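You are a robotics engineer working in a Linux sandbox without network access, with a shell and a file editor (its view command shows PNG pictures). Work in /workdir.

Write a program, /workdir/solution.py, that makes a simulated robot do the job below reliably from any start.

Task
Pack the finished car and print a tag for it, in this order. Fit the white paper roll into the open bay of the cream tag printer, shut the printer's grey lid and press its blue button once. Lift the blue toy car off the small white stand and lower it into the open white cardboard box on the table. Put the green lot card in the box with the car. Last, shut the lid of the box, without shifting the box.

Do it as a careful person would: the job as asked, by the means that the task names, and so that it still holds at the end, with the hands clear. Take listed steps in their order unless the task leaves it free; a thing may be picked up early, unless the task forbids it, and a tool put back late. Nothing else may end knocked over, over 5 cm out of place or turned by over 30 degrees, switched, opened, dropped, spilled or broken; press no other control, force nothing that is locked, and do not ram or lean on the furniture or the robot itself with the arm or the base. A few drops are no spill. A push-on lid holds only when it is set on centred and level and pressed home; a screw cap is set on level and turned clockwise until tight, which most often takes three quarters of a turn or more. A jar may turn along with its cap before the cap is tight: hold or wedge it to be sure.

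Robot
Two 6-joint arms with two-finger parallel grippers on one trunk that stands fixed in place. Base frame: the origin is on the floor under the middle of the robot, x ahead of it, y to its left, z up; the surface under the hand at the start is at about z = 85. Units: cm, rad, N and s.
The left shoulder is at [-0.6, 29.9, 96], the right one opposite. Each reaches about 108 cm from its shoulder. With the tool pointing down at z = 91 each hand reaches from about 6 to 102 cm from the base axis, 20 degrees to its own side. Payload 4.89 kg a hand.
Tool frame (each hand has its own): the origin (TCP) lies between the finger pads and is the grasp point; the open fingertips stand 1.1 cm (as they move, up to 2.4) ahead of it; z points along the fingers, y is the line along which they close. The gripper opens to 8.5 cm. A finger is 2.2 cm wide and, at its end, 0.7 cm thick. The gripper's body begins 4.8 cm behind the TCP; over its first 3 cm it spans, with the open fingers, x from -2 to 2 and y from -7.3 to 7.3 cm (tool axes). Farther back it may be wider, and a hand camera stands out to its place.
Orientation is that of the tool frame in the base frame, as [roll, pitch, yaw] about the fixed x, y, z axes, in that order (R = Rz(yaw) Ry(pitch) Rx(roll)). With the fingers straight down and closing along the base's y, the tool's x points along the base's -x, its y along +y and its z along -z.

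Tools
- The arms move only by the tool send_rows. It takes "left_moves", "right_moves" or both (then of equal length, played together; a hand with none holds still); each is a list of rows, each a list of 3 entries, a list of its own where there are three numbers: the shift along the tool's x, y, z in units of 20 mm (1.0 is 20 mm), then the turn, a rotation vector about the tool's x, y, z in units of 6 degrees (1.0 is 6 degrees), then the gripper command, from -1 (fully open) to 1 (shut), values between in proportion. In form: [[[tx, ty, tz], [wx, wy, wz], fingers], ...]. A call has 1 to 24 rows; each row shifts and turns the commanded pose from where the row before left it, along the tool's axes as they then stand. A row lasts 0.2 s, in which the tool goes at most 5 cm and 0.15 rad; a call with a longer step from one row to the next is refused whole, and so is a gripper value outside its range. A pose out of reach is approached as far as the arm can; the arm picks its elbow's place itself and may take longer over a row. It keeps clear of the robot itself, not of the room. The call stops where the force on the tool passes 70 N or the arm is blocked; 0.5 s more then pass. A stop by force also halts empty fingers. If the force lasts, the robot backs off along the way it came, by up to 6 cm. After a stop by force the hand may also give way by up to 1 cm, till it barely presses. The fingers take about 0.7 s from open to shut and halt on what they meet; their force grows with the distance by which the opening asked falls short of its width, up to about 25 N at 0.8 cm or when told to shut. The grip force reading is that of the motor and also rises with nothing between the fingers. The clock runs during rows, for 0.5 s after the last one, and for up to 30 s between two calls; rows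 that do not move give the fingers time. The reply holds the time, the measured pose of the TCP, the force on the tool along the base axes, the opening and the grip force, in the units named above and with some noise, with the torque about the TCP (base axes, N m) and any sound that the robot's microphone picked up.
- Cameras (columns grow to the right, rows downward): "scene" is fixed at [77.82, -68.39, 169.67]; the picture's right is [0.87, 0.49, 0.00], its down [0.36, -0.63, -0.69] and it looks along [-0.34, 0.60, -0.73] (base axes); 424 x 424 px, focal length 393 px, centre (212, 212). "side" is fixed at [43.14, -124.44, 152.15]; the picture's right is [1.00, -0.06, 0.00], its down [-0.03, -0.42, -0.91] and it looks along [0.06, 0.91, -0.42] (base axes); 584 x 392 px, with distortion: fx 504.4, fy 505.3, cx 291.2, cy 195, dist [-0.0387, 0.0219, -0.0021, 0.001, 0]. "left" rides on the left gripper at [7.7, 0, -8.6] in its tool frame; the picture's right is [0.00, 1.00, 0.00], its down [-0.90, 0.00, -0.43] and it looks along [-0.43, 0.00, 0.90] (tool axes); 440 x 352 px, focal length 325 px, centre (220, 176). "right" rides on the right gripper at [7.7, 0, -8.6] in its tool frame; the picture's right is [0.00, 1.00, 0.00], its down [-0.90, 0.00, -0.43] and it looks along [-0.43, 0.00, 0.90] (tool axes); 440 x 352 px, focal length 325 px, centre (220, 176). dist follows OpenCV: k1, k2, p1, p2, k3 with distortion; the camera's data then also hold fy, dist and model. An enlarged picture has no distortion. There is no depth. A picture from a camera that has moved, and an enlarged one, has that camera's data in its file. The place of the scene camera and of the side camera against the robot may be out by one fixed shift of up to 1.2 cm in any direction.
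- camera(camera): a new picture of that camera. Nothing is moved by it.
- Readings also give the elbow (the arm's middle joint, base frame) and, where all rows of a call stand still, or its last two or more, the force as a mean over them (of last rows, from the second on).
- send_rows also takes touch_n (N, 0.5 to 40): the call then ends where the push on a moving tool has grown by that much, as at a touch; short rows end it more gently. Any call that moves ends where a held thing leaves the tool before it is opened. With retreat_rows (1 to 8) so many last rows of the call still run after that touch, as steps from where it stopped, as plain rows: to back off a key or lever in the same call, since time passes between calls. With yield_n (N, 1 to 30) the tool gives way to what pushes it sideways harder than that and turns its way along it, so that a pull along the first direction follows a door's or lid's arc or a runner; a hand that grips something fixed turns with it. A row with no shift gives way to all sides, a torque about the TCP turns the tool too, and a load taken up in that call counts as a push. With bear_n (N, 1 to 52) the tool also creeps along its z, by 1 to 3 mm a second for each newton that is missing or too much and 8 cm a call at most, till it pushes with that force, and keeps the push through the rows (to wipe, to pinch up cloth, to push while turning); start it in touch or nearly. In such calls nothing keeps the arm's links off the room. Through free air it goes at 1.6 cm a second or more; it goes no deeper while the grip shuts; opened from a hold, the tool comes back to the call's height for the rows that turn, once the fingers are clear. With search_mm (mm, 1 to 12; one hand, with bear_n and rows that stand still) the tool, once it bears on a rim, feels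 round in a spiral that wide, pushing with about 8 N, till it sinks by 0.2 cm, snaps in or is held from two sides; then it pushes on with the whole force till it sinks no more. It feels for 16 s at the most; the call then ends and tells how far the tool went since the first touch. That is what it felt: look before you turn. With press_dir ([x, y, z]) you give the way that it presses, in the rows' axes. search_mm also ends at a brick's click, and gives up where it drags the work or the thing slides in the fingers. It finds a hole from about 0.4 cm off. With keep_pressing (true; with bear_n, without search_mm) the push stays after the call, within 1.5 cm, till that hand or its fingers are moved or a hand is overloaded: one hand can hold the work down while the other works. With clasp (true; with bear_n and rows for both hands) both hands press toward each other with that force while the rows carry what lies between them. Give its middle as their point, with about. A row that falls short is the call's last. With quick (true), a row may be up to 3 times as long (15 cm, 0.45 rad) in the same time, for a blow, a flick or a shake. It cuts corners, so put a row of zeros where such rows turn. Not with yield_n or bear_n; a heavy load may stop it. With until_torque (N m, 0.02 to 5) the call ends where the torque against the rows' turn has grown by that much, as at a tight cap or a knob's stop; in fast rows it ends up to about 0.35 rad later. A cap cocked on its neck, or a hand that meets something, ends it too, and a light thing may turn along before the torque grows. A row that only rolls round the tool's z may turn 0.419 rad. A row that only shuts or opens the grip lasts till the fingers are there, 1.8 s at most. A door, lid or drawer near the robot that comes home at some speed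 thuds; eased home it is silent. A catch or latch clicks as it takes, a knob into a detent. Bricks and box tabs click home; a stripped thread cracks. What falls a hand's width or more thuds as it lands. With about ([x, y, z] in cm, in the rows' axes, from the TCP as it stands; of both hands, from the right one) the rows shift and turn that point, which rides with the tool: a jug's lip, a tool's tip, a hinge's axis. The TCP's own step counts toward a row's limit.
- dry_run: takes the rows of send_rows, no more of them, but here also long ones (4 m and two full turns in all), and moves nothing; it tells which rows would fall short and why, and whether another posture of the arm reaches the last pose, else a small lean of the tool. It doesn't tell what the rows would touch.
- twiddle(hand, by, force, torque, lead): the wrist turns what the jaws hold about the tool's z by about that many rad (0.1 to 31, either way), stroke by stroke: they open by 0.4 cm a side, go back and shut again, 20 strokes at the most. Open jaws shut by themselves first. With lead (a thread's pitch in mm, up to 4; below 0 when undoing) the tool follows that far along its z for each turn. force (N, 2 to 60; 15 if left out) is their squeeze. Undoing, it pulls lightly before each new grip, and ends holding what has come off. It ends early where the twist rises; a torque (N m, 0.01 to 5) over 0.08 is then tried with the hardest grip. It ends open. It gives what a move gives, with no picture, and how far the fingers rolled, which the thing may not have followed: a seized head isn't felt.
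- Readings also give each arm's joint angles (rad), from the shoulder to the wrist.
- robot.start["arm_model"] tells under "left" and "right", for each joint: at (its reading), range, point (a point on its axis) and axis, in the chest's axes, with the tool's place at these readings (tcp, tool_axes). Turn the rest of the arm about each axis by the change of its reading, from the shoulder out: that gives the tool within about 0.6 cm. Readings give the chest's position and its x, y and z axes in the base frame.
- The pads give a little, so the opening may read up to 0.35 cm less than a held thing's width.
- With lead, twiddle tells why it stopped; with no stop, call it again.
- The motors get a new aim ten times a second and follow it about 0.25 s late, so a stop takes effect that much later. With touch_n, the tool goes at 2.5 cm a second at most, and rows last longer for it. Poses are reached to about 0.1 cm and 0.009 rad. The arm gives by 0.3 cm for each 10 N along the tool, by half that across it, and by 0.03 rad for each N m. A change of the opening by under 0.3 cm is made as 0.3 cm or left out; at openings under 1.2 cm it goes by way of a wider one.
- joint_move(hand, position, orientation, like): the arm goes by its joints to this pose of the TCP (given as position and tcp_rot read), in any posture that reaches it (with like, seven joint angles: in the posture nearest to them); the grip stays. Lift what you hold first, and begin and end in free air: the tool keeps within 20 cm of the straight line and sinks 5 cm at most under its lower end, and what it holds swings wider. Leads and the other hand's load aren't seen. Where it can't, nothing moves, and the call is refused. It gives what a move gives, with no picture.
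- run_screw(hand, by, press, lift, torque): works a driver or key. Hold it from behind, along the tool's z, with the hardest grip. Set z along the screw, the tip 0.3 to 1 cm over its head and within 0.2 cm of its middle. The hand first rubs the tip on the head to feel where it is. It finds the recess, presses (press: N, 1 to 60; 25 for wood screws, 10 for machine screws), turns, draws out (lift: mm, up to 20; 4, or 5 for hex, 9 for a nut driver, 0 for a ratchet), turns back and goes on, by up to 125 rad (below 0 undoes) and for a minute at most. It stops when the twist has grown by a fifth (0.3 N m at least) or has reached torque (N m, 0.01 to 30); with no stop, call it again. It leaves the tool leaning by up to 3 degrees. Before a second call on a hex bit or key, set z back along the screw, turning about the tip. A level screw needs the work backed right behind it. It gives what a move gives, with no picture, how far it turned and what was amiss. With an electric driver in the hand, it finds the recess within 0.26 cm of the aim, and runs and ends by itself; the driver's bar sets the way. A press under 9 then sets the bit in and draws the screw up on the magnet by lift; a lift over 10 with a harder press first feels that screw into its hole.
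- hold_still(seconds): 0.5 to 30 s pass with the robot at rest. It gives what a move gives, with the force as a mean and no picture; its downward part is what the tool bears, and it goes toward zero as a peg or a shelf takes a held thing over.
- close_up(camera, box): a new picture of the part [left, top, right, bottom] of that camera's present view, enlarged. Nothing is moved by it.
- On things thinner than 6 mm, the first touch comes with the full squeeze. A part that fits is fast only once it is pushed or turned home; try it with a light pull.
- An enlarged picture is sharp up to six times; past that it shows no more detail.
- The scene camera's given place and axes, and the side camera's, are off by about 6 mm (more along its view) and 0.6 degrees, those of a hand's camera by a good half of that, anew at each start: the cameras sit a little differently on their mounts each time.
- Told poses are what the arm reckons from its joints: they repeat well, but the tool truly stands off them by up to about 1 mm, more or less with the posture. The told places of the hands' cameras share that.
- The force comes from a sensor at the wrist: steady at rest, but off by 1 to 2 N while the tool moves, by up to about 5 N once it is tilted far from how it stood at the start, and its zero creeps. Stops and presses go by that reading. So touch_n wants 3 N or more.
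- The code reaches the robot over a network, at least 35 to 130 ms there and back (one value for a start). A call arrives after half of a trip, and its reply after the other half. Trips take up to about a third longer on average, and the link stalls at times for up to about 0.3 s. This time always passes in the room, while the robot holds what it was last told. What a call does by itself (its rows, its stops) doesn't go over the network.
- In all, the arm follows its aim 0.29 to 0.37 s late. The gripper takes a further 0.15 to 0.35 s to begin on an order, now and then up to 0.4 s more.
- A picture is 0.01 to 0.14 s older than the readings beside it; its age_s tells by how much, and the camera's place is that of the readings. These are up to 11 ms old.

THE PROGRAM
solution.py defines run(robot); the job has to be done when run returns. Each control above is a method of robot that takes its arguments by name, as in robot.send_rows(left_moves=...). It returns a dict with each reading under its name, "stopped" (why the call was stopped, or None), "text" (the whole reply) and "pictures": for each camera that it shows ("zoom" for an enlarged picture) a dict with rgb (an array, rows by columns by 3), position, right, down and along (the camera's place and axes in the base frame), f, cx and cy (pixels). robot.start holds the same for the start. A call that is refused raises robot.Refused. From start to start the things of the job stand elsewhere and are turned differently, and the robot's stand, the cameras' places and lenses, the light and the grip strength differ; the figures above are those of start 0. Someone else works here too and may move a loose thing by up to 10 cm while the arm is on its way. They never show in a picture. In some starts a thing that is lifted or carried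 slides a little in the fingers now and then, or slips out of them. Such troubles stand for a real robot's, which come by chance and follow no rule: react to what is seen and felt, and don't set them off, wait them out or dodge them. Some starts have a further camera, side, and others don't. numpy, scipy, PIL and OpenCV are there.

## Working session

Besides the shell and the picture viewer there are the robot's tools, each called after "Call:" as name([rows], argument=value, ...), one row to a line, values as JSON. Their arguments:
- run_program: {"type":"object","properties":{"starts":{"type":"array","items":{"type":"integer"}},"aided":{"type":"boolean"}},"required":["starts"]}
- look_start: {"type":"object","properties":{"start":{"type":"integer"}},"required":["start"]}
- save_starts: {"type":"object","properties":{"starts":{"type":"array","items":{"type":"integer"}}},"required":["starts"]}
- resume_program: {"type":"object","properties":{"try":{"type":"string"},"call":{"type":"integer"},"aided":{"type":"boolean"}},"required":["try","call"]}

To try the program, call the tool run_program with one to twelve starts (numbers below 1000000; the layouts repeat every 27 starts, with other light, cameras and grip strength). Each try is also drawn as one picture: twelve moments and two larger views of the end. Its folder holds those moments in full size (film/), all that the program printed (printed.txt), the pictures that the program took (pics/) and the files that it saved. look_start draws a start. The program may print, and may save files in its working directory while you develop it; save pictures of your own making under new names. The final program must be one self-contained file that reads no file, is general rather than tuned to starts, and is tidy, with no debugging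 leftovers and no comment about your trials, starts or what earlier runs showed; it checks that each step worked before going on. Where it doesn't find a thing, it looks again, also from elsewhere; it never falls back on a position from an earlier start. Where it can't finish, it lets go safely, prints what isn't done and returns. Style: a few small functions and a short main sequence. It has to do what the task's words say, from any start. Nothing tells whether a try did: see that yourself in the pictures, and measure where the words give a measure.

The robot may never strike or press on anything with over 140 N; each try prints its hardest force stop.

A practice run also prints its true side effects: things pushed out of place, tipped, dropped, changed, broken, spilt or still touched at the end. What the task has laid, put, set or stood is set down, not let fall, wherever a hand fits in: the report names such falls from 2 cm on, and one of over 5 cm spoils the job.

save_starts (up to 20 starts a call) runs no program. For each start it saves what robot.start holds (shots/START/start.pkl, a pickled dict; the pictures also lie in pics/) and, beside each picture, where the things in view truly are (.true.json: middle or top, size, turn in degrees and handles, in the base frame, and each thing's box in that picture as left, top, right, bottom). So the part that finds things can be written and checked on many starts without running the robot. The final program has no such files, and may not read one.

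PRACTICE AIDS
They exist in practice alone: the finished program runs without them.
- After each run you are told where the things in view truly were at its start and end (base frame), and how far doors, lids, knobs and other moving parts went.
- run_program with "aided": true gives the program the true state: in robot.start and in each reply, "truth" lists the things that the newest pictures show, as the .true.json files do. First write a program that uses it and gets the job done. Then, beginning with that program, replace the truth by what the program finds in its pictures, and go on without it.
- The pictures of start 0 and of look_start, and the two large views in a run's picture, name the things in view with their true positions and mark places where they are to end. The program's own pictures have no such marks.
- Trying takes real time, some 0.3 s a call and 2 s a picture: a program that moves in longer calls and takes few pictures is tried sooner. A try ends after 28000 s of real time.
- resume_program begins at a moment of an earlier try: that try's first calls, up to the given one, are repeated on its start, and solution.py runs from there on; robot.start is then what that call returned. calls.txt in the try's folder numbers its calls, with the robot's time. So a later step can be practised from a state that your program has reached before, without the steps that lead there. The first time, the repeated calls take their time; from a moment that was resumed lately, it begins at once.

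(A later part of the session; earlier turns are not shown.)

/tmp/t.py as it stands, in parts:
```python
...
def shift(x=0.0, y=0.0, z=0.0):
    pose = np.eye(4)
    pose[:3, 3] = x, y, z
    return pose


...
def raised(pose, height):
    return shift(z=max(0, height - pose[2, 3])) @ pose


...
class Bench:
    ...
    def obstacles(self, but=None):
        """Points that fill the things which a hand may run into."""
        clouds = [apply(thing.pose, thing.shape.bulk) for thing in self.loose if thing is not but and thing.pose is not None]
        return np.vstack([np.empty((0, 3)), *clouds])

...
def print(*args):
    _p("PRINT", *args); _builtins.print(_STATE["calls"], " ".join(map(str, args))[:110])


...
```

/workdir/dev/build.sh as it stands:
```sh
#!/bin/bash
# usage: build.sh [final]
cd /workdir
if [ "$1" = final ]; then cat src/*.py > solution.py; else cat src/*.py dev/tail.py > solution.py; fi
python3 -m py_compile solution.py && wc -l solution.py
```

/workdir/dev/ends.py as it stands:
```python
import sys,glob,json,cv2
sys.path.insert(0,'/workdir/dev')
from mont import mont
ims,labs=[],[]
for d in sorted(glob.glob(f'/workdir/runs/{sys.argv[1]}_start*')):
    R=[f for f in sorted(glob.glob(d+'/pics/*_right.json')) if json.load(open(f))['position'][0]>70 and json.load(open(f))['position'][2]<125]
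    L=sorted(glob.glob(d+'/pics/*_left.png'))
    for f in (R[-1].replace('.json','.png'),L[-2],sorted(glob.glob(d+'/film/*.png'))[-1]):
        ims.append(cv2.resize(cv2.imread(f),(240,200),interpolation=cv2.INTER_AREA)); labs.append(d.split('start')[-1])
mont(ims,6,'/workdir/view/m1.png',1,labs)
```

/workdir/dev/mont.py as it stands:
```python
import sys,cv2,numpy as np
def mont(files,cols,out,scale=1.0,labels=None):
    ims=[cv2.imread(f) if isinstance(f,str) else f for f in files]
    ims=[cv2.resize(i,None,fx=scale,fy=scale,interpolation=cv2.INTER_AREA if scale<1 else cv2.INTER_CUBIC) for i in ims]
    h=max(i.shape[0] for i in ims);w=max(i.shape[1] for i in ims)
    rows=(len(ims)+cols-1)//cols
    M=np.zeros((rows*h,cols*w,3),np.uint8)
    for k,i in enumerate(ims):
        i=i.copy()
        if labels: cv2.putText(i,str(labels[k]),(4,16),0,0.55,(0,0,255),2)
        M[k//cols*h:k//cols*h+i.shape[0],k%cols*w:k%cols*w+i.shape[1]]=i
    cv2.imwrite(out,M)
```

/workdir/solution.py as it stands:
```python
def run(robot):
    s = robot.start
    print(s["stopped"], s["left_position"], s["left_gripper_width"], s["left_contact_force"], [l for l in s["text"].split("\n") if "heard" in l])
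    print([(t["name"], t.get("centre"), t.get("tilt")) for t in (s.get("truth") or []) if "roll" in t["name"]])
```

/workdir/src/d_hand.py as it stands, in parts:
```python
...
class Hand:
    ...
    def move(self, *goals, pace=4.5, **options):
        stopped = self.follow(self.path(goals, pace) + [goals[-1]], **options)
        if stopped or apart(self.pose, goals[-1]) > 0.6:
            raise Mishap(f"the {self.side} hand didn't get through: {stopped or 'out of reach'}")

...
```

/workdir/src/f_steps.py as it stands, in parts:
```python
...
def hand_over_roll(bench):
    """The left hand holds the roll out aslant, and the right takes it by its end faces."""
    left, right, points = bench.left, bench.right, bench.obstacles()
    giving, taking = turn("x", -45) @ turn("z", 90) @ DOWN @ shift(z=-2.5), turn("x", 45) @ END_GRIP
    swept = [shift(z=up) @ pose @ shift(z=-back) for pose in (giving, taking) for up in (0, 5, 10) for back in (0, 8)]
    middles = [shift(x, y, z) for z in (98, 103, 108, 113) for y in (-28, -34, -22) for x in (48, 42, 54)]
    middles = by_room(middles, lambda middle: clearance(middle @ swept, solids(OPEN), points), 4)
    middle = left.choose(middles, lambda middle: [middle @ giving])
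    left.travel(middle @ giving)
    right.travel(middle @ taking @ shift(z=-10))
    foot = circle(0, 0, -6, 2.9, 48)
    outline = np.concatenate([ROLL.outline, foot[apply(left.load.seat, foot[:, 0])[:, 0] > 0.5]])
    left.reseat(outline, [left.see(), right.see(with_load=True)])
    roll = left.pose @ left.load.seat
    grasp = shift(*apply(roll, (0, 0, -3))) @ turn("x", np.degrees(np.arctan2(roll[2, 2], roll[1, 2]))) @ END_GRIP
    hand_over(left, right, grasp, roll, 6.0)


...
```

View /workdir/view/m1.png

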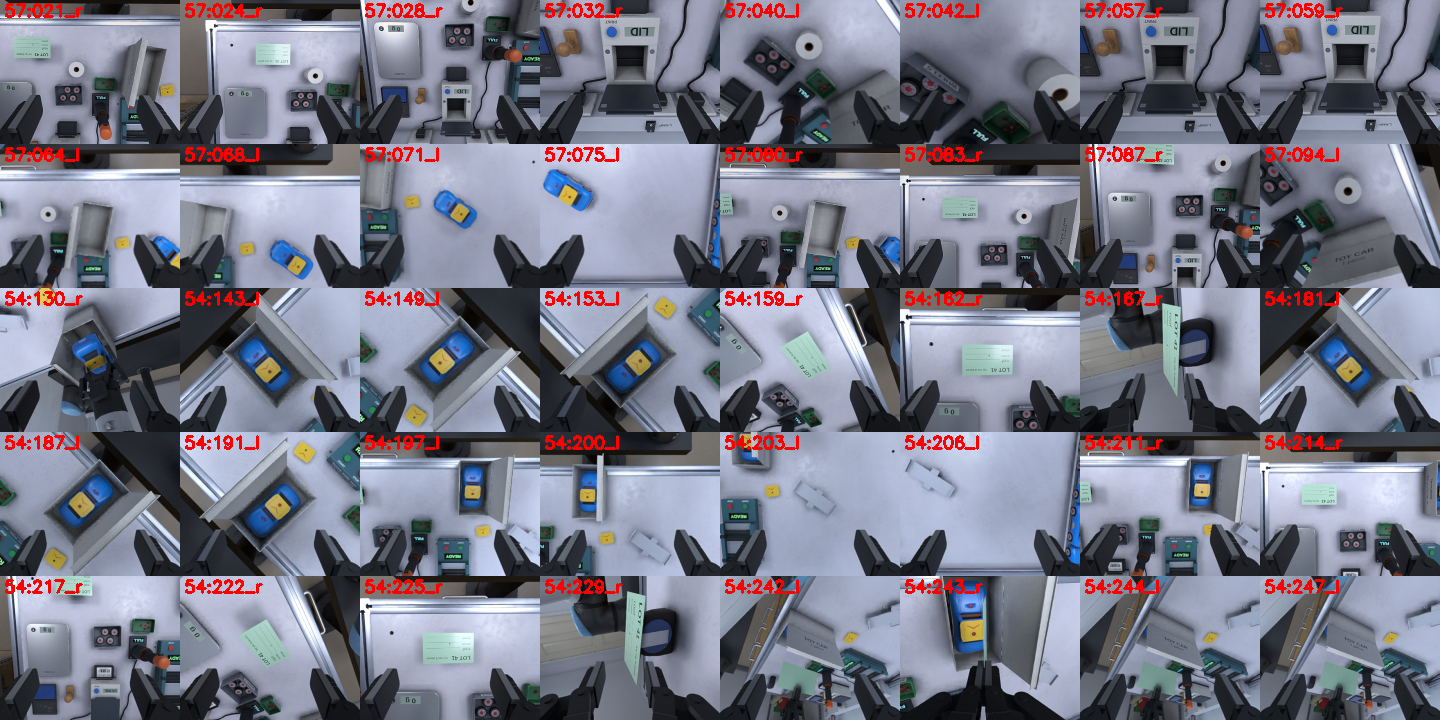

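```bash
cd /workdir && cp -r src old/src069 && python3 - <<'EOF'
p='/workdir/src/f_steps.py'
s=open(p).read()
old='''    """The left hand holds the roll out aslant, and the right takes it by its end faces."""
    left, right, points = bench.left, bench.right, bench.obstacles()
'''
new='''    """The left hand draws in as it rises, to stay in reach, and holds the roll out aslant; the right takes it by its end faces."""
    left, right, points = bench.left, bench.right, bench.obstacles()
    left.move(raised(left.pose, 110.5), shift(y=3) @ raised(left.pose, 114), pace=3.5)
'''
assert old in s
open(p,'w').write(s.replace(old,new))
EOF
dev/build.sh final && md5sum solution.py && cp solution.py old/final074.py && awk '{ if (length($0)>m) m=length($0) } END {print m}' solution.py; python3 -c "
print([n for n in range(1062,1120) if n%27 in (5,10,16,12)])"
```

```text
1018 solution.py
c1d780ba7a789ae0f568d3efb7bc847c  solution.py
140
[1063, 1065, 1069, 1085, 1090, 1092, 1096, 1112, 1117, 1119]
```

Call:
run_program(starts=[1062,1063,1064,1065,1066,1067,1068,1069,1085])

```text
start 1062: the program ran to its end; ended at 395 s after 188 calls; force stops 0; side effects: none; picture: runs/074_start1062/film.png
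truly, at the start (base frame, cm): tag roll middle [49.7, -21.3, 88.0], turned 158.0 degrees; printer lid middle [94.1, -20.5, 98.4], turned to 80.0 degrees (shut 0.0, open 105.0); print button middle [82.5, -23.9, 93.5], slid to -0.0 (shut 0.0, open 0.3); toy car middle [63.7, 39.2, 91.5], turned -35.0 degrees; toy box middle [46.2, -1.7, 89.3], turned -89.0 degrees; lot card middle [44.0, -32.0, 91.7], turned -90.0 degrees; box lid middle [52.8, -1.6, 99.8], turned to 100.0 degrees (shut 0.0, open 150.0); tape measure middle [44.0, -32.0, 88.3], turned -90.0 degrees; direction switch middle [66.6, -6.5, 103.9], slid to -0.5 (shut -0.5, open 0.5); bench scale tare button middle [59.9, -49.0, 86.9], slid to -0.0 (shut 0.0, open 0.2); spare wheel middle [60.7, -20.3, 86.0], turned -47.0 degrees; spare wheel middle [64.1, -22.2, 86.0], turned -71.0 degrees; parts tray middle [62.5, -19.5, 86.8], turned -88.0 degrees; cordless screwdriver middle [68.5, -6.5, 97.5], turned -90.0 degrees; bench scale middle [68.5, -43.5, 85.9], turned -90.0 degrees; spare wheel middle [60.8, -16.5, 86.0], turned -82.0 degrees
truly, at the end (base frame, cm): tag roll middle [89.3, -20.5, 89.3], turned 180.0 degrees; printer lid middle [90.1, -20.5, 93.9], turned to -0.0 degrees (shut 0.0, open 105.0); print button middle [82.5, -23.9, 93.5], slid to -0.0 (shut 0.0, open 0.3); toy car middle [45.6, -1.5, 88.9], turned 180.0 degrees; toy box middle [46.0, -1.7, 89.3], turned -90.0 degrees; lot card middle [49.8, -1.9, 88.9], turned 90.0 degrees; box lid middle [45.4, -1.7, 93.6], turned to -0.0 degrees (shut 0.0, open 150.0); tape measure middle [44.0, -32.0, 88.3], turned -90.0 degrees; bench scale tare button middle [59.9, -49.0, 86.9], slid to -0.0 (shut 0.0, open 0.2)
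truly, parts that move: printer lid turns from 0 (shut) to 105 (open) degrees: 80 at the start, -0 to 80 on the way, -0 at the end; print button slides from 0 (shut) to 3 (open) mm: -0 at the start, -0 to 2.5 on the way, -0 at the end; box lid turns from 0 (shut) to 150 (open) degrees: 100 at the start, -0 to 101 on the way, -0 at the end; direction switch slides from -5 (shut) to 5 (open) mm: -5 at the start, -5 to -5 on the way, -5 at the end; bench scale tare button slides from 0 (shut) to 2 (open) mm: -0 at the start, -0 to -0 on the way, -0 at the end; front left wheel turns from 0 (shut) to 360 (open) degrees: 0 at the start, 0 to 13.8 on the way, 13.8 at the end; rear right wheel turns from 0 (shut) to 360 (open) degrees: 0 at the start, -0.1 to 0.2 on the way, 0.1 at the end; front right wheel turns from 0 (shut) to 360 (open) degrees: 0 at the start, -0.1 to 0.2 on the way, 0.1 at the end
All done.

start 1063: the program ran to its end; ended at 392 s after 186 calls; force stops 0; side effects: none; picture: runs/074_start1063/film.png
truly, at the start (base frame, cm): tag roll middle [41.0, -30.2, 88.0], turned -112.0 degrees; printer lid middle [94.1, -30.5, 98.4], turned to 80.0 degrees (shut 0.0, open 105.0); print button middle [82.5, -33.9, 93.5], slid to -0.0 (shut 0.0, open 0.3); toy car middle [63.7, 29.2, 91.5], turned -35.0 degrees; toy box middle [41.4, 2.6, 89.3], turned 1.0 degrees; lot card middle [44.0, -42.0, 91.7], turned -90.0 degrees; box lid middle [41.3, 9.2, 99.8], turned to 100.0 degrees (shut 0.0, open 150.0); cordless screwdriver middle [68.5, -16.5, 97.5], turned -90.0 degrees; tape measure middle [44.0, -42.0, 88.3], turned -90.0 degrees; spare wheel middle [60.7, -30.3, 86.0], turned -47.0 degrees; spare wheel middle [60.8,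 -26.5, 86.0], turned -82.0 degrees; parts tray middle [62.5, -29.5, 86.8], turned -88.0 degrees; spare wheel middle [64.1, -32.2, 86.0], turned -71.0 degrees; spare wheel middle [64.3, -28.1, 86.0], turned -58.0 degrees; spare screw middle [58.0, -15.6, 85.8], turned -130.0 degrees; parts tray middle [58.2, -15.0, 86.2], turned -92.0 degrees
truly, at the end (base frame, cm): tag roll middle [89.0, -30.5, 89.2], turned 180.0 degrees; printer lid middle [90.1, -30.5, 93.9], turned to -0.0 degrees (shut 0.0, open 105.0); print button middle [82.5, -33.9, 93.5], slid to -0.0 (shut 0.0, open 0.3); toy car middle [41.3, 2.1, 88.9], turned -89.0 degrees; toy box middle [41.4, 2.4, 89.3], turned 0.0 degrees; lot card middle [41.5, 6.3, 88.9], turned 0.0 degrees; box lid middle [41.4, 1.9, 93.6], turned to -0.0 degrees (shut 0.0, open 150.0); tape measure middle [44.0, -42.0, 88.3], turned -90.0 degrees; bench scale tare button middle [59.9, -59.0, 86.9], slid to -0.0 (shut 0.0, open 0.2); bench scale middle [68.5, -53.5, 85.9], turned -90.0 degrees; car roof middle [48.2, 86.1, 93.3], turned -90.0 degrees
truly, parts that move: printer lid turns from 0 (shut) to 105 (open) degrees: 80 at the start, -0 to 80 on the way, -0 at the end; print button slides from 0 (shut) to 3 (open) mm: -0 at the start, -0 to 2.4 on the way, -0 at the end; box lid turns from 0 (shut) to 150 (open) degrees: 100 at the start, -0 to 100.6 on the way, -0 at the end; rear right wheel turns from 0 (shut) to 360 (open) degrees: 0 at the start, 0 to 0.1 on the way, 0.1 at the end; front right wheel turns from 0 (shut) to 360 (open) degrees: 0 at the start, 0 to 0.1 on the way, 0.1 at the end; direction switch slides from -5 (shut) to 5 (open) mm: -5 at the start, -5 to -5 on the way, -5 at the end; bench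 scale tare button slides from 0 (shut) to 2 (open) mm: -0 at the start, -0 to -0 on the way, -0 at the end; lamp switch turns from -12 (shut) to 12 (open) degrees: -12 at the start, -12 to -12 on the way, -12 at the end
All done.

start 1064: the program ran to its end; ended at 407 s after 189 calls; force stops 0; side effects: none; picture: runs/074_start1064/film.png
truly, at the start (base frame, cm): tag roll middle [42.8, -9.8, 88.0], turned -116.0 degrees; printer lid middle [89.1, -25.5, 98.4], turned to 80.0 degrees (shut 0.0, open 105.0); print button middle [77.5, -28.9, 93.5], slid to -0.0 (shut 0.0, open 0.3); toy car middle [58.7, 34.2, 91.5], turned -35.0 degrees; toy box middle [39.7, 12.4, 89.3], turned 125.0 degrees; lot card middle [38.9, -37.0, 91.7], turned -90.0 degrees; box lid middle [34.3, 8.6, 99.8], turned to 100.0 degrees (shut 0.0, open 150.0); direction switch middle [61.5, -11.5, 103.9], slid to -0.5 (shut -0.5, open 0.5); cordless screwdriver middle [63.5, -11.5, 97.5], turned -90.0 degrees; spare wheel middle [55.7, -25.3, 86.0], turned -47.0 degrees; parts tray middle [57.5, -24.5, 86.8], turned -88.0 degrees; spare wheel middle [59.1, -27.2, 86.0], turned -71.0 degrees; spare wheel middle [59.3, -23.1, 86.0], turned -58.0 degrees; spare wheel middle [55.8, -21.5, 86.0], turned -82.0 degrees; start button middle [61.9, 6.5, 88.7], slid to -0.0 (shut 0.0, open 0.3); tape measure middle [39.0, -37.0, 88.3], turned -90.0 degrees
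truly, at the end (base frame, cm): tag roll middle [84.0, -25.7, 89.3], turned 0.0 degrees; printer lid middle [85.1, -25.5, 93.9], turned to -0.0 degrees (shut 0.0, open 105.0); print button middle [77.5, -28.9, 93.5], slid to -0.0 (shut 0.0, open 0.3); toy car middle [40.2, 12.8, 88.9], turned -145.0 degrees; toy box middle [39.8, 12.5, 89.3], turned 125.0 degrees; lot card middle [36.7, 10.4, 88.9], turned 125.0 degrees; box lid middle [40.3, 12.8, 93.6], turned to -0.0 degrees (shut 0.0, open 150.0); tape measure middle [39.0, -37.0, 88.3], turned -90.0 degrees; bench scale tare button middle [54.9, -54.0, 86.9], slid to -0.0 (shut 0.0, open 0.2); bench scale middle [63.5, -48.5, 85.9], turned -90.0 degrees
truly, parts that move: printer lid turns from 0 (shut) to 105 (open) degrees: 80 at the start, -0 to 80 on the way, -0 at the end; print button slides from 0 (shut) to 3 (open) mm: -0 at the start, -0 to 2.4 on the way, -0 at the end; box lid turns from 0 (shut) to 150 (open) degrees: 100 at the start, -0 to 100.5 on the way, -0 at the end; direction switch slides from -5 (shut) to 5 (open) mm: -5 at the start, -5 to -5 on the way, -5 at the end; start button slides from 0 (shut) to 3 (open) mm: -0 at the start, -0 to -0 on the way, -0 at the end; rear right wheel turns from 0 (shut) to 360 (open) degrees: 0 at the start, -0.1 to 0.1 on the way, 0.1 at the end; front right wheel turns from 0 (shut) to 360 (open) degrees: 0 at the start, 0 to 14.7 on the way, 14.7 at the end; rear left wheel turns from 0 (shut) to 360 (open) degrees: 0 at the start, 0 to 0.3 on the way, 0.3 at the end
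All done.

start 1065: the program ran to its end; ended at 399 s after 189 calls; force stops 0; side effects: none; picture: runs/074_start1065/film.png
truly, at the start (base frame, cm): tag roll middle [46.4, -25.5, 88.0], turned -102.0 degrees; printer lid middle [94.1, -30.5, 98.4], turned to 80.0 degrees (shut 0.0, open 105.0); print button middle [82.5, -33.9, 93.5], slid to -0.0 (shut 0.0, open 0.3); toy car middle [63.7, 29.2, 91.5], turned -35.0 degrees; toy box middle [43.0, 2.2, 89.3], turned -65.0 degrees; lot card middle [44.0, -42.0, 91.7], turned -90.0 degrees; box lid middle [49.0, 5.0, 99.8], turned to 100.0 degrees (shut 0.0, open 150.0); direction switch middle [66.6, -16.5, 103.9], slid to -0.5 (shut -0.5, open 0.5); cordless screwdriver middle [68.5, -16.5, 97.5], turned -90.0 degrees; tape measure middle [44.0, -42.0, 88.3], turned -90.0 degrees; spare wheel middle [60.7, -30.3, 86.0], turned -47.0 degrees; spare wheel middle [60.8, -26.5, 86.0], turned -82.0 degrees; parts tray middle [62.5, -29.5, 86.8], turned -88.0 degrees; spare wheel middle [64.1, -32.2, 86.0], turned -71.0 degrees; spare wheel middle [64.3, -28.1, 86.0], turned -58.0 degrees; parts tray middle [58.2, -15.0, 86.2], turned -92.0 degrees
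truly, at the end (base frame, cm): tag roll middle [89.0, -30.3, 89.3], turned 0.0 degrees; printer lid middle [90.1, -30.5, 93.9], turned to -0.0 degrees (shut 0.0, open 105.0); print button middle [82.5, -33.9, 93.5], slid to -0.0 (shut 0.0, open 0.3); toy car middle [42.3, 2.0, 88.9], turned -155.0 degrees; toy box middle [42.8, 2.1, 89.3], turned -65.0 degrees; lot card middle [46.2, 3.4, 89.0], turned 115.0 degrees; box lid middle [42.3, 1.9, 93.6], turned to -0.0 degrees (shut 0.0, open 150.0); tape measure middle [44.0, -42.0, 88.3], turned -90.0 degrees; bench scale tare button middle [59.9, -59.0, 86.9], slid to -0.0 (shut 0.0, open 0.2); bench scale middle [68.5, -53.5, 85.9], turned -90.0 degrees
truly, parts that move: printer lid turns from 0 (shut) to 105 (open) degrees: 80 at the start, -0 to 80 on the way, -0 at the end; print button slides from 0 (shut) to 3 (open) mm: -0 at the start, -0 to 2.3 on the way, -0 at the end; box lid turns from 0 (shut) to 150 (open) degrees: 100 at the start, -0 to 100.5 on the way, -0 at the end; direction switch slides from -5 (shut) to 5 (open) mm: -5 at the start, -5 to -5 on the way, -5 at the end; rear right wheel turns from 0 (shut) to 360 (open) degrees: 0 at the start, 0 to 0.7 on the way, 0.7 at the end; front right wheel turns from 0 (shut) to 360 (open) degrees: 0 at the start, 0 to 0.8 on the way, 0.8 at the end; bench scale tare button slides from 0 (shut) to 2 (open) mm: -0 at the start, -0 to -0 on the way, -0 at the end; lamp switch turns from -12 (shut) to 12 (open) degrees: -12 at the start, -12 to -12 on the way, -12 at the end
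All done.

start 1066: the program ran to its end; ended at 416 s after 197 calls; force stops 0; side effects: none; picture: runs/074_start1066/film.png
truly, at the start (base frame, cm): tag roll middle [44.2, -6.0, 88.0], turned 7.0 degrees; printer lid middle [89.1, -30.5, 98.4], turned to 80.0 degrees (shut 0.0, open 105.0); print button middle [77.5, -33.9, 93.5], slid to -0.0 (shut 0.0, open 0.3); toy car middle [58.7, 29.2, 91.5], turned -35.0 degrees; toy box middle [38.5, 21.0, 89.3], turned 127.0 degrees; lot card middle [39.0, -42.0, 91.7], turned -90.0 degrees; box lid middle [33.2, 17.1, 99.8], turned to 100.0 degrees (shut 0.0, open 150.0); direction switch middle [61.6, -16.5, 103.9], slid to -0.5 (shut -0.5, open 0.5); cordless screwdriver middle [63.5, -16.5, 97.5], turned -90.0 degrees; spare wheel middle [55.8, -26.5, 86.0], turned -82.0 degrees; spare wheel middle [55.7, -30.3, 86.0], turned -47.0 degrees; parts tray middle [57.5, -29.5, 86.8], turned -88.0 degrees; spare wheel middle [59.3, -28.1, 86.0], turned -58.0 degrees; spare wheel middle [59.1, -32.2, 86.0], turned -71.0 degrees; spare screw middle [53.0, -15.6, 85.8], turned -130.0 degrees; parts tray middle [53.2, -15.0, 86.2], turned -92.0 degrees
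truly, at the end (base frame, cm): tag roll middle [84.2, -30.7, 89.3], turned -1.0 degrees; printer lid middle [85.1, -30.5, 93.9], turned to -0.0 degrees (shut 0.0, open 105.0); print button middle [77.5, -33.9, 93.5], slid to -0.0 (shut 0.0, open 0.3); toy car middle [39.0, 21.4, 88.9], turned -143.0 degrees; toy box middle [38.6, 21.1, 89.3], turned 127.0 degrees; lot card middle [35.6, 18.8, 89.0], turned -53.0 degrees; box lid middle [39.1, 21.4, 93.6], turned to -0.0 degrees (shut 0.0, open 150.0); tape measure middle [39.0, -42.0, 88.3], turned -90.0 degrees; bench scale tare button middle [54.9, -59.0, 86.9], slid to -0.0 (shut 0.0, open 0.2); bench scale middle [63.5, -53.5, 85.9], turned -90.0 degrees; car roof middle [40.0, 20.0, 91.5], turned -143.0 degrees; spare wheel middle [55.7, -30.3, 86.0], turned -47.0 degrees; car roof middle [43.2, 86.1, 93.3], turned -90.0 degrees; spare wheel middle [59.1, -32.2, 86.0], turned -71.0 degrees; rear left wheel middle [47.2, 82.4, 89.4], turned to 0.1 degrees (shut 0.0, open 360.0)
truly, parts that move: printer lid turns from 0 (shut) to 105 (open) degrees: 80 at the start, -0 to 80 on the way, -0 at the end; print button slides from 0 (shut) to 3 (open) mm: -0 at the start, -0 to 2.3 on the way, -0 at the end; box lid turns from 0 (shut) to 150 (open) degrees: 100 at the start, -0 to 100.6 on the way, -0 at the end; direction switch slides from -5 (shut) to 5 (open) mm: -5 at the start, -5 to -5 on the way, -5 at the end; rear right wheel turns from 0 (shut) to 360 (open) degrees: 0 at the start, -0.5 to 0.4 on the way, 0.4 at the end; front right wheel turns from 0 (shut) to 360 (open) degrees: 0 at the start, -0.1 to 3.8 on the way, 3.8 at the end; rear left wheel turns from 0 (shut) to 360 (open) degrees: 0 at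 the start, -0.1 to 0.1 on the way, 0.1 at the end; bench scale tare button slides from 0 (shut) to 2 (open) mm: -0 at the start, -0 to -0 on the way, -0 at the end
All done.

start 1067: the program ran to its end; ended at 380 s after 191 calls; force stops 0; side effects: none; picture: runs/074_start1067/film.png
truly, at the start (base frame, cm): tag roll middle [43.4, -4.2, 88.0], turned 14.0 degrees; printer lid middle [89.1, -20.5, 98.4], turned to 80.0 degrees (shut 0.0, open 105.0); print button middle [77.5, -23.9, 93.5], slid to -0.0 (shut 0.0, open 0.3); toy car middle [58.7, 39.2, 91.5], turned -35.0 degrees; toy box middle [36.5, 18.6, 89.3], turned -94.0 degrees; lot card middle [39.0, -32.0, 91.7], turned -90.0 degrees; box lid middle [43.1, 18.2, 99.8], turned to 100.0 degrees (shut 0.0, open 150.0); direction switch middle [61.6, -6.5, 103.9], slid to -0.5 (shut -0.5, open 0.5); cordless screwdriver middle [63.5, -6.5, 97.5], turned -90.0 degrees; tape measure middle [39.0, -32.0, 88.3], turned -90.0 degrees; spare wheel middle [55.7, -20.3, 86.0], turned -47.0 degrees; spare wheel middle [59.1, -22.2, 86.0], turned -71.0 degrees; parts tray middle [57.5, -19.5, 86.8], turned -88.0 degrees; spare wheel middle [55.8, -16.5, 86.0], turned -82.0 degrees; spare wheel middle [59.3, -18.1, 86.0], turned -58.0 degrees; bench scale middle [63.5, -43.5, 85.9], turned -90.0 degrees
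truly, at the end (base frame, cm): tag roll middle [84.0, -20.5, 89.3], turned 0.0 degrees; printer lid middle [85.1, -20.5, 93.9], turned to -0.0 degrees (shut 0.0, open 105.0); print button middle [77.5, -23.9, 93.5], slid to -0.0 (shut 0.0, open 0.3); toy car middle [36.0, 18.1, 88.9], turned 175.0 degrees; toy box middle [36.5, 18.6, 89.3], turned -94.0 degrees; lot card middle [40.3, 18.6, 89.0], turned 85.0 degrees; box lid middle [35.9, 18.6, 93.6], turned to -0.0 degrees (shut 0.0, open 150.0); bench scale tare button middle [54.9, -49.0, 86.9], slid to -0.0 (shut 0.0, open 0.2); tape measure middle [39.0, -32.0, 88.3], turned -90.0 degrees; bench scale middle [63.5, -43.5, 85.9], turned -90.0 degrees
truly, parts that move: printer lid turns from 0 (shut) to 105 (open) degrees: 80 at the start, -0 to 80 on the way, -0 at the end; print button slides from 0 (shut) to 3 (open) mm: -0 at the start, -0 to 2.4 on the way, -0 at the end; box lid turns from 0 (shut) to 150 (open) degrees: 100 at the start, -0 to 100.2 on the way, -0 at the end; direction switch slides from -5 (shut) to 5 (open) mm: -5 at the start, -5 to -5 on the way, -5 at the end; rear right wheel turns from 0 (shut) to 360 (open) degrees: 0 at the start, 0 to 0 on the way, 0 at the end; front right wheel turns from 0 (shut) to 360 (open) degrees: 0 at the start, 0 to 0.1 on the way, 0.1 at the end; rear left wheel turns from 0 (shut) to 360 (open) degrees: 0 at the start, -0.7 to 0 on the way, -0.7 at the end; front left wheel turns from 0 (shut) to 360 (open) degrees: 0 at the start, 0 to 18 on the way, 18 at the end
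All done.

start 1068: the program ran to its end; ended at 384 s after 187 calls; force stops 0; side effects: none; picture: runs/074_start1068/film.png
truly, at the start (base frame, cm): tag roll middle [47.4, -8.5, 88.0], turned 156.0 degrees; printer lid middle [94.1, -20.5, 98.4], turned to 80.0 degrees (shut 0.0, open 105.0); print button middle [82.5, -23.9, 93.5], slid to -0.0 (shut 0.0, open 0.3); toy car middle [63.7, 39.2, 91.5], turned -35.0 degrees; toy box middle [46.4, 22.1, 89.3], turned -89.0 degrees; lot card middle [43.9, -32.0, 91.7], turned -90.0 degrees; box lid middle [53.0, 22.2, 99.8], turned to 100.0 degrees (shut 0.0, open 150.0); cordless screwdriver middle [68.5, -6.5, 97.5], turned -90.0 degrees; spare wheel middle [60.7, -20.3, 86.0], turned -47.0 degrees; spare wheel middle [60.8, -16.5, 86.0], turned -82.0 degrees; parts tray middle [62.5, -19.5, 86.8], turned -88.0 degrees; tape measure middle [44.0, -32.0, 88.3], turned -90.0 degrees; spare wheel middle [64.3, -18.1, 86.0], turned -58.0 degrees; spare wheel middle [64.1, -22.2, 86.0], turned -71.0 degrees; spare screw middle [58.0, -5.6, 85.8], turned -130.0 degrees; parts tray middle [58.2, -5.0, 86.2], turned -92.0 degrees
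truly, at the end (base frame, cm): tag roll middle [89.1, -20.4, 89.2], turned 180.0 degrees; printer lid middle [90.1, -20.5, 93.9], turned to -0.0 degrees (shut 0.0, open 105.0); print button middle [82.5, -23.9, 93.5], slid to -0.0 (shut 0.0, open 0.3); toy car middle [45.5, 22.2, 88.9], turned -180.0 degrees; toy box middle [46.1, 22.1, 89.3], turned -89.0 degrees; lot card middle [49.8, 22.1, 88.9], turned 90.0 degrees; box lid middle [45.6, 22.1, 93.6], turned to -0.0 degrees (shut 0.0, open 150.0); tape measure middle [44.0, -32.0, 88.3], turned -90.0 degrees; bench scale tare button middle [59.9, -49.0, 86.9], slid to -0.0 (shut 0.0, open 0.2); front left wheel middle [41.8, 27.1, 87.1], turned to 7.3 degrees (shut 0.0, open 360.0); car roof middle [45.5, 20.5, 91.5], turned -180.0 degrees
truly, parts that move: printer lid turns from 0 (shut) to 105 (open) degrees: 80 at the start, -0 to 80 on the way, -0 at the end; print button slides from 0 (shut) to 3 (open) mm: -0 at the start, -0 to 3 on the way, -0 at the end; box lid turns from 0 (shut) to 150 (open) degrees: 100 at the start, -0 to 100.4 on the way, -0 at the end; front right wheel turns from 0 (shut) to 360 (open) degrees: 0 at the start, 0 to 0.3 on the way, 0.3 at the end; rear right wheel turns from 0 (shut) to 360 (open) degrees: 0 at the start, 0 to 0 on the way, 0 at the end; front left wheel turns from 0 (shut) to 360 (open) degrees: 0 at the start, 0 to 7.6 on the way, 7.3 at the end; rear left wheel turns from 0 (shut) to 360 (open) degrees: 0 at the start, -1.2 to 2.2 on the way, 2 at the end; direction switch slides from -5 (shut) to 5 (open) mm: -5 at the start, -5 to -5 on the way, -5 at the end
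All done.

start 1069: the program ran to its end; ended at 394 s after 186 calls; force stops 0; side effects: none; picture: runs/074_start1069/film.png
truly, at the start (base frame, cm): tag roll middle [45.6, -26.8, 88.0], turned 129.0 degrees; printer lid middle [89.1, -25.5, 98.4], turned to 80.0 degrees (shut 0.0, open 105.0); print button middle [77.5, -28.9, 93.5], slid to -0.0 (shut 0.0, open 0.3); toy car middle [58.7, 34.2, 91.5], turned -35.0 degrees; toy box middle [38.9, 12.9, 89.3], turned -117.0 degrees; lot card middle [38.9, -37.0, 91.7], turned -90.0 degrees; box lid middle [44.8, 9.9, 99.8], turned to 100.0 degrees (shut 0.0, open 150.0); direction switch middle [61.5, -11.5, 103.9], slid to -0.5 (shut -0.5, open 0.5); cordless screwdriver middle [63.5, -11.5, 97.5], turned -90.0 degrees; tape measure middle [39.0, -37.0, 88.3], turned -90.0 degrees; spare wheel middle [59.1, -27.2, 86.0], turned -71.0 degrees; spare wheel middle [55.7, -25.3, 86.0], turned -47.0 degrees; parts tray middle [57.5, -24.5, 86.8], turned -88.0 degrees; spare wheel middle [59.3, -23.1, 86.0], turned -58.0 degrees; spare wheel middle [55.8, -21.5, 86.0], turned -82.0 degrees; bench scale middle [63.5, -48.5, 85.9], turned -90.0 degrees
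truly, at the end (base frame, cm): tag roll middle [84.1, -25.7, 89.3], turned 180.0 degrees; printer lid middle [85.1, -25.5, 93.9], turned to -0.0 degrees (shut 0.0, open 105.0); print button middle [77.5, -28.9, 93.5], slid to -0.0 (shut 0.0, open 0.3); toy car middle [38.0, 13.0, 88.9], turned 154.0 degrees; toy box middle [38.7, 13.1, 89.3], turned -116.0 degrees; lot card middle [42.1, 11.5, 88.9], turned 64.0 degrees; box lid middle [38.2, 13.3, 93.6], turned to -0.0 degrees (shut 0.0, open 150.0); tape measure middle [39.0, -37.0, 88.3], turned -90.0 degrees; bench scale tare button middle [54.9, -54.0, 86.9], slid to -0.0 (shut 0.0, open 0.2); bench scale middle [63.5, -48.5, 85.9], turned -90.0 degrees
truly, parts that move: printer lid turns from 0 (shut) to 105 (open) degrees: 80 at the start, -0 to 80 on the way, -0 at the end; print button slides from 0 (shut) to 3 (open) mm: -0 at the start, -0 to 2.4 on the way, -0 at the end; box lid turns from 0 (shut) to 150 (open) degrees: 100 at the start, -0 to 101.1 on the way, -0 at the end; direction switch slides from -5 (shut) to 5 (open) mm: -5 at the start, -5 to -5 on the way, -5 at the end; rear right wheel turns from 0 (shut) to 360 (open) degrees: 0 at the start, -3.4 to 0 on the way, -3.3 at the end; front right wheel turns from 0 (shut) to 360 (open) degrees: 0 at the start, -3.4 to 0 on the way, -3.3 at the end; rear left wheel turns from 0 (shut) to 360 (open) degrees: 0 at the start, -4.3 to 0 on the way, -4.3 at the end; front left wheel turns from 0 (shut) to 360 (open) degrees: 0 at the start, 0 to 6.1 on the way, 5.5 at the end
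All done.

start 1085: the program ran to its end; ended at 414 s after 189 calls; force stops 0; side effects: none; picture: runs/074_start1085/film.png
truly, at the start (base frame, cm): tag roll middle [49.1, -25.5, 88.0], turned -140.0 degrees; printer roll bay top [89.4, -25.5, 86.4], turned -90.0 degrees; printer lid middle [94.1, -25.5, 98.4], turned to 80.0 degrees (shut 0.0, open 105.0); print button middle [82.5, -28.9, 93.5], slid to -0.0 (shut 0.0, open 0.3); toy car middle [63.7, 34.2, 91.5], turned -35.0 degrees; toy box middle [46.9, -5.5, 89.3], turned -87.0 degrees; lot card middle [43.9, -37.0, 91.7], turned -90.0 degrees; box lid middle [53.5, -5.2, 99.8], turned to 100.0 degrees (shut 0.0, open 150.0); tape measure middle [44.0, -37.0, 88.3], turned -90.0 degrees; direction switch middle [66.5, -11.5, 103.9], slid to -0.5 (shut -0.5, open 0.5); spare wheel middle [60.7, -25.3, 86.0], turned -47.0 degrees; spare wheel middle [64.1, -27.2, 86.0], turned -71.0 degrees; parts tray middle [62.5, -24.5, 86.8], turned -88.0 degrees; bench scale tare button middle [59.9, -54.0, 86.9], slid to -0.0 (shut 0.0, open 0.2); cordless screwdriver middle [68.5, -11.5, 97.5], turned -90.0 degrees; spare wheel middle [60.8, -21.5, 86.0], turned -82.0 degrees
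truly, at the end (base frame, cm): tag roll middle [89.0, -25.5, 89.3], turned 179.0 degrees; printer lid middle [90.1, -25.5, 93.9], turned to -0.0 degrees (shut 0.0, open 105.0); print button middle [82.5, -28.9, 93.5], slid to -0.0 (shut 0.0, open 0.3); toy car middle [46.2, -5.6, 88.9], turned -179.0 degrees; toy box middle [46.7, -5.5, 89.3], turned -88.0 degrees; lot card middle [50.4, -5.6, 88.9], turned 91.0 degrees; box lid middle [46.1, -5.6, 93.6], turned to -0.0 degrees (shut 0.0, open 150.0); tape measure middle [44.0, -37.0, 88.3], turned -90.0 degrees; bench scale tare button middle [59.9, -54.0, 86.9], slid to -0.0 (shut 0.0, open 0.2); bench scale middle [68.5, -48.5, 85.9], turned -90.0 degrees
truly, parts that move: printer lid turns from 0 (shut) to 105 (open) degrees: 80 at the start, -0 to 80 on the way, -0 at the end; print button slides from 0 (shut) to 3 (open) mm: -0 at the start, -0 to 2.5 on the way, -0 at the end; box lid turns from 0 (shut) to 150 (open) degrees: 100 at the start, -0 to 100.8 on the way, -0 at the end; direction switch slides from -5 (shut) to 5 (open) mm: -5 at the start, -5 to -5 on the way, -5 at the end; bench scale tare button slides from 0 (shut) to 2 (open) mm: -0 at the start, -0 to -0 on the way, -0 at the end; rear right wheel turns from 0 (shut) to 360 (open) degrees: 0 at the start, -0.1 to 0 on the way, 0 at the end; front right wheel turns from 0 (shut) to 360 (open) degrees: 0 at the start, 0 to 0.2 on the way, 0.2 at the end; lamp switch turns from -12 (shut) to 12 (open) degrees: -12 at the start, -12 to -12 on the way, -12 at the end
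All done.
```

```bash
cd /workdir && python3 dev/ends.py 074
```

```text
(no output)
```

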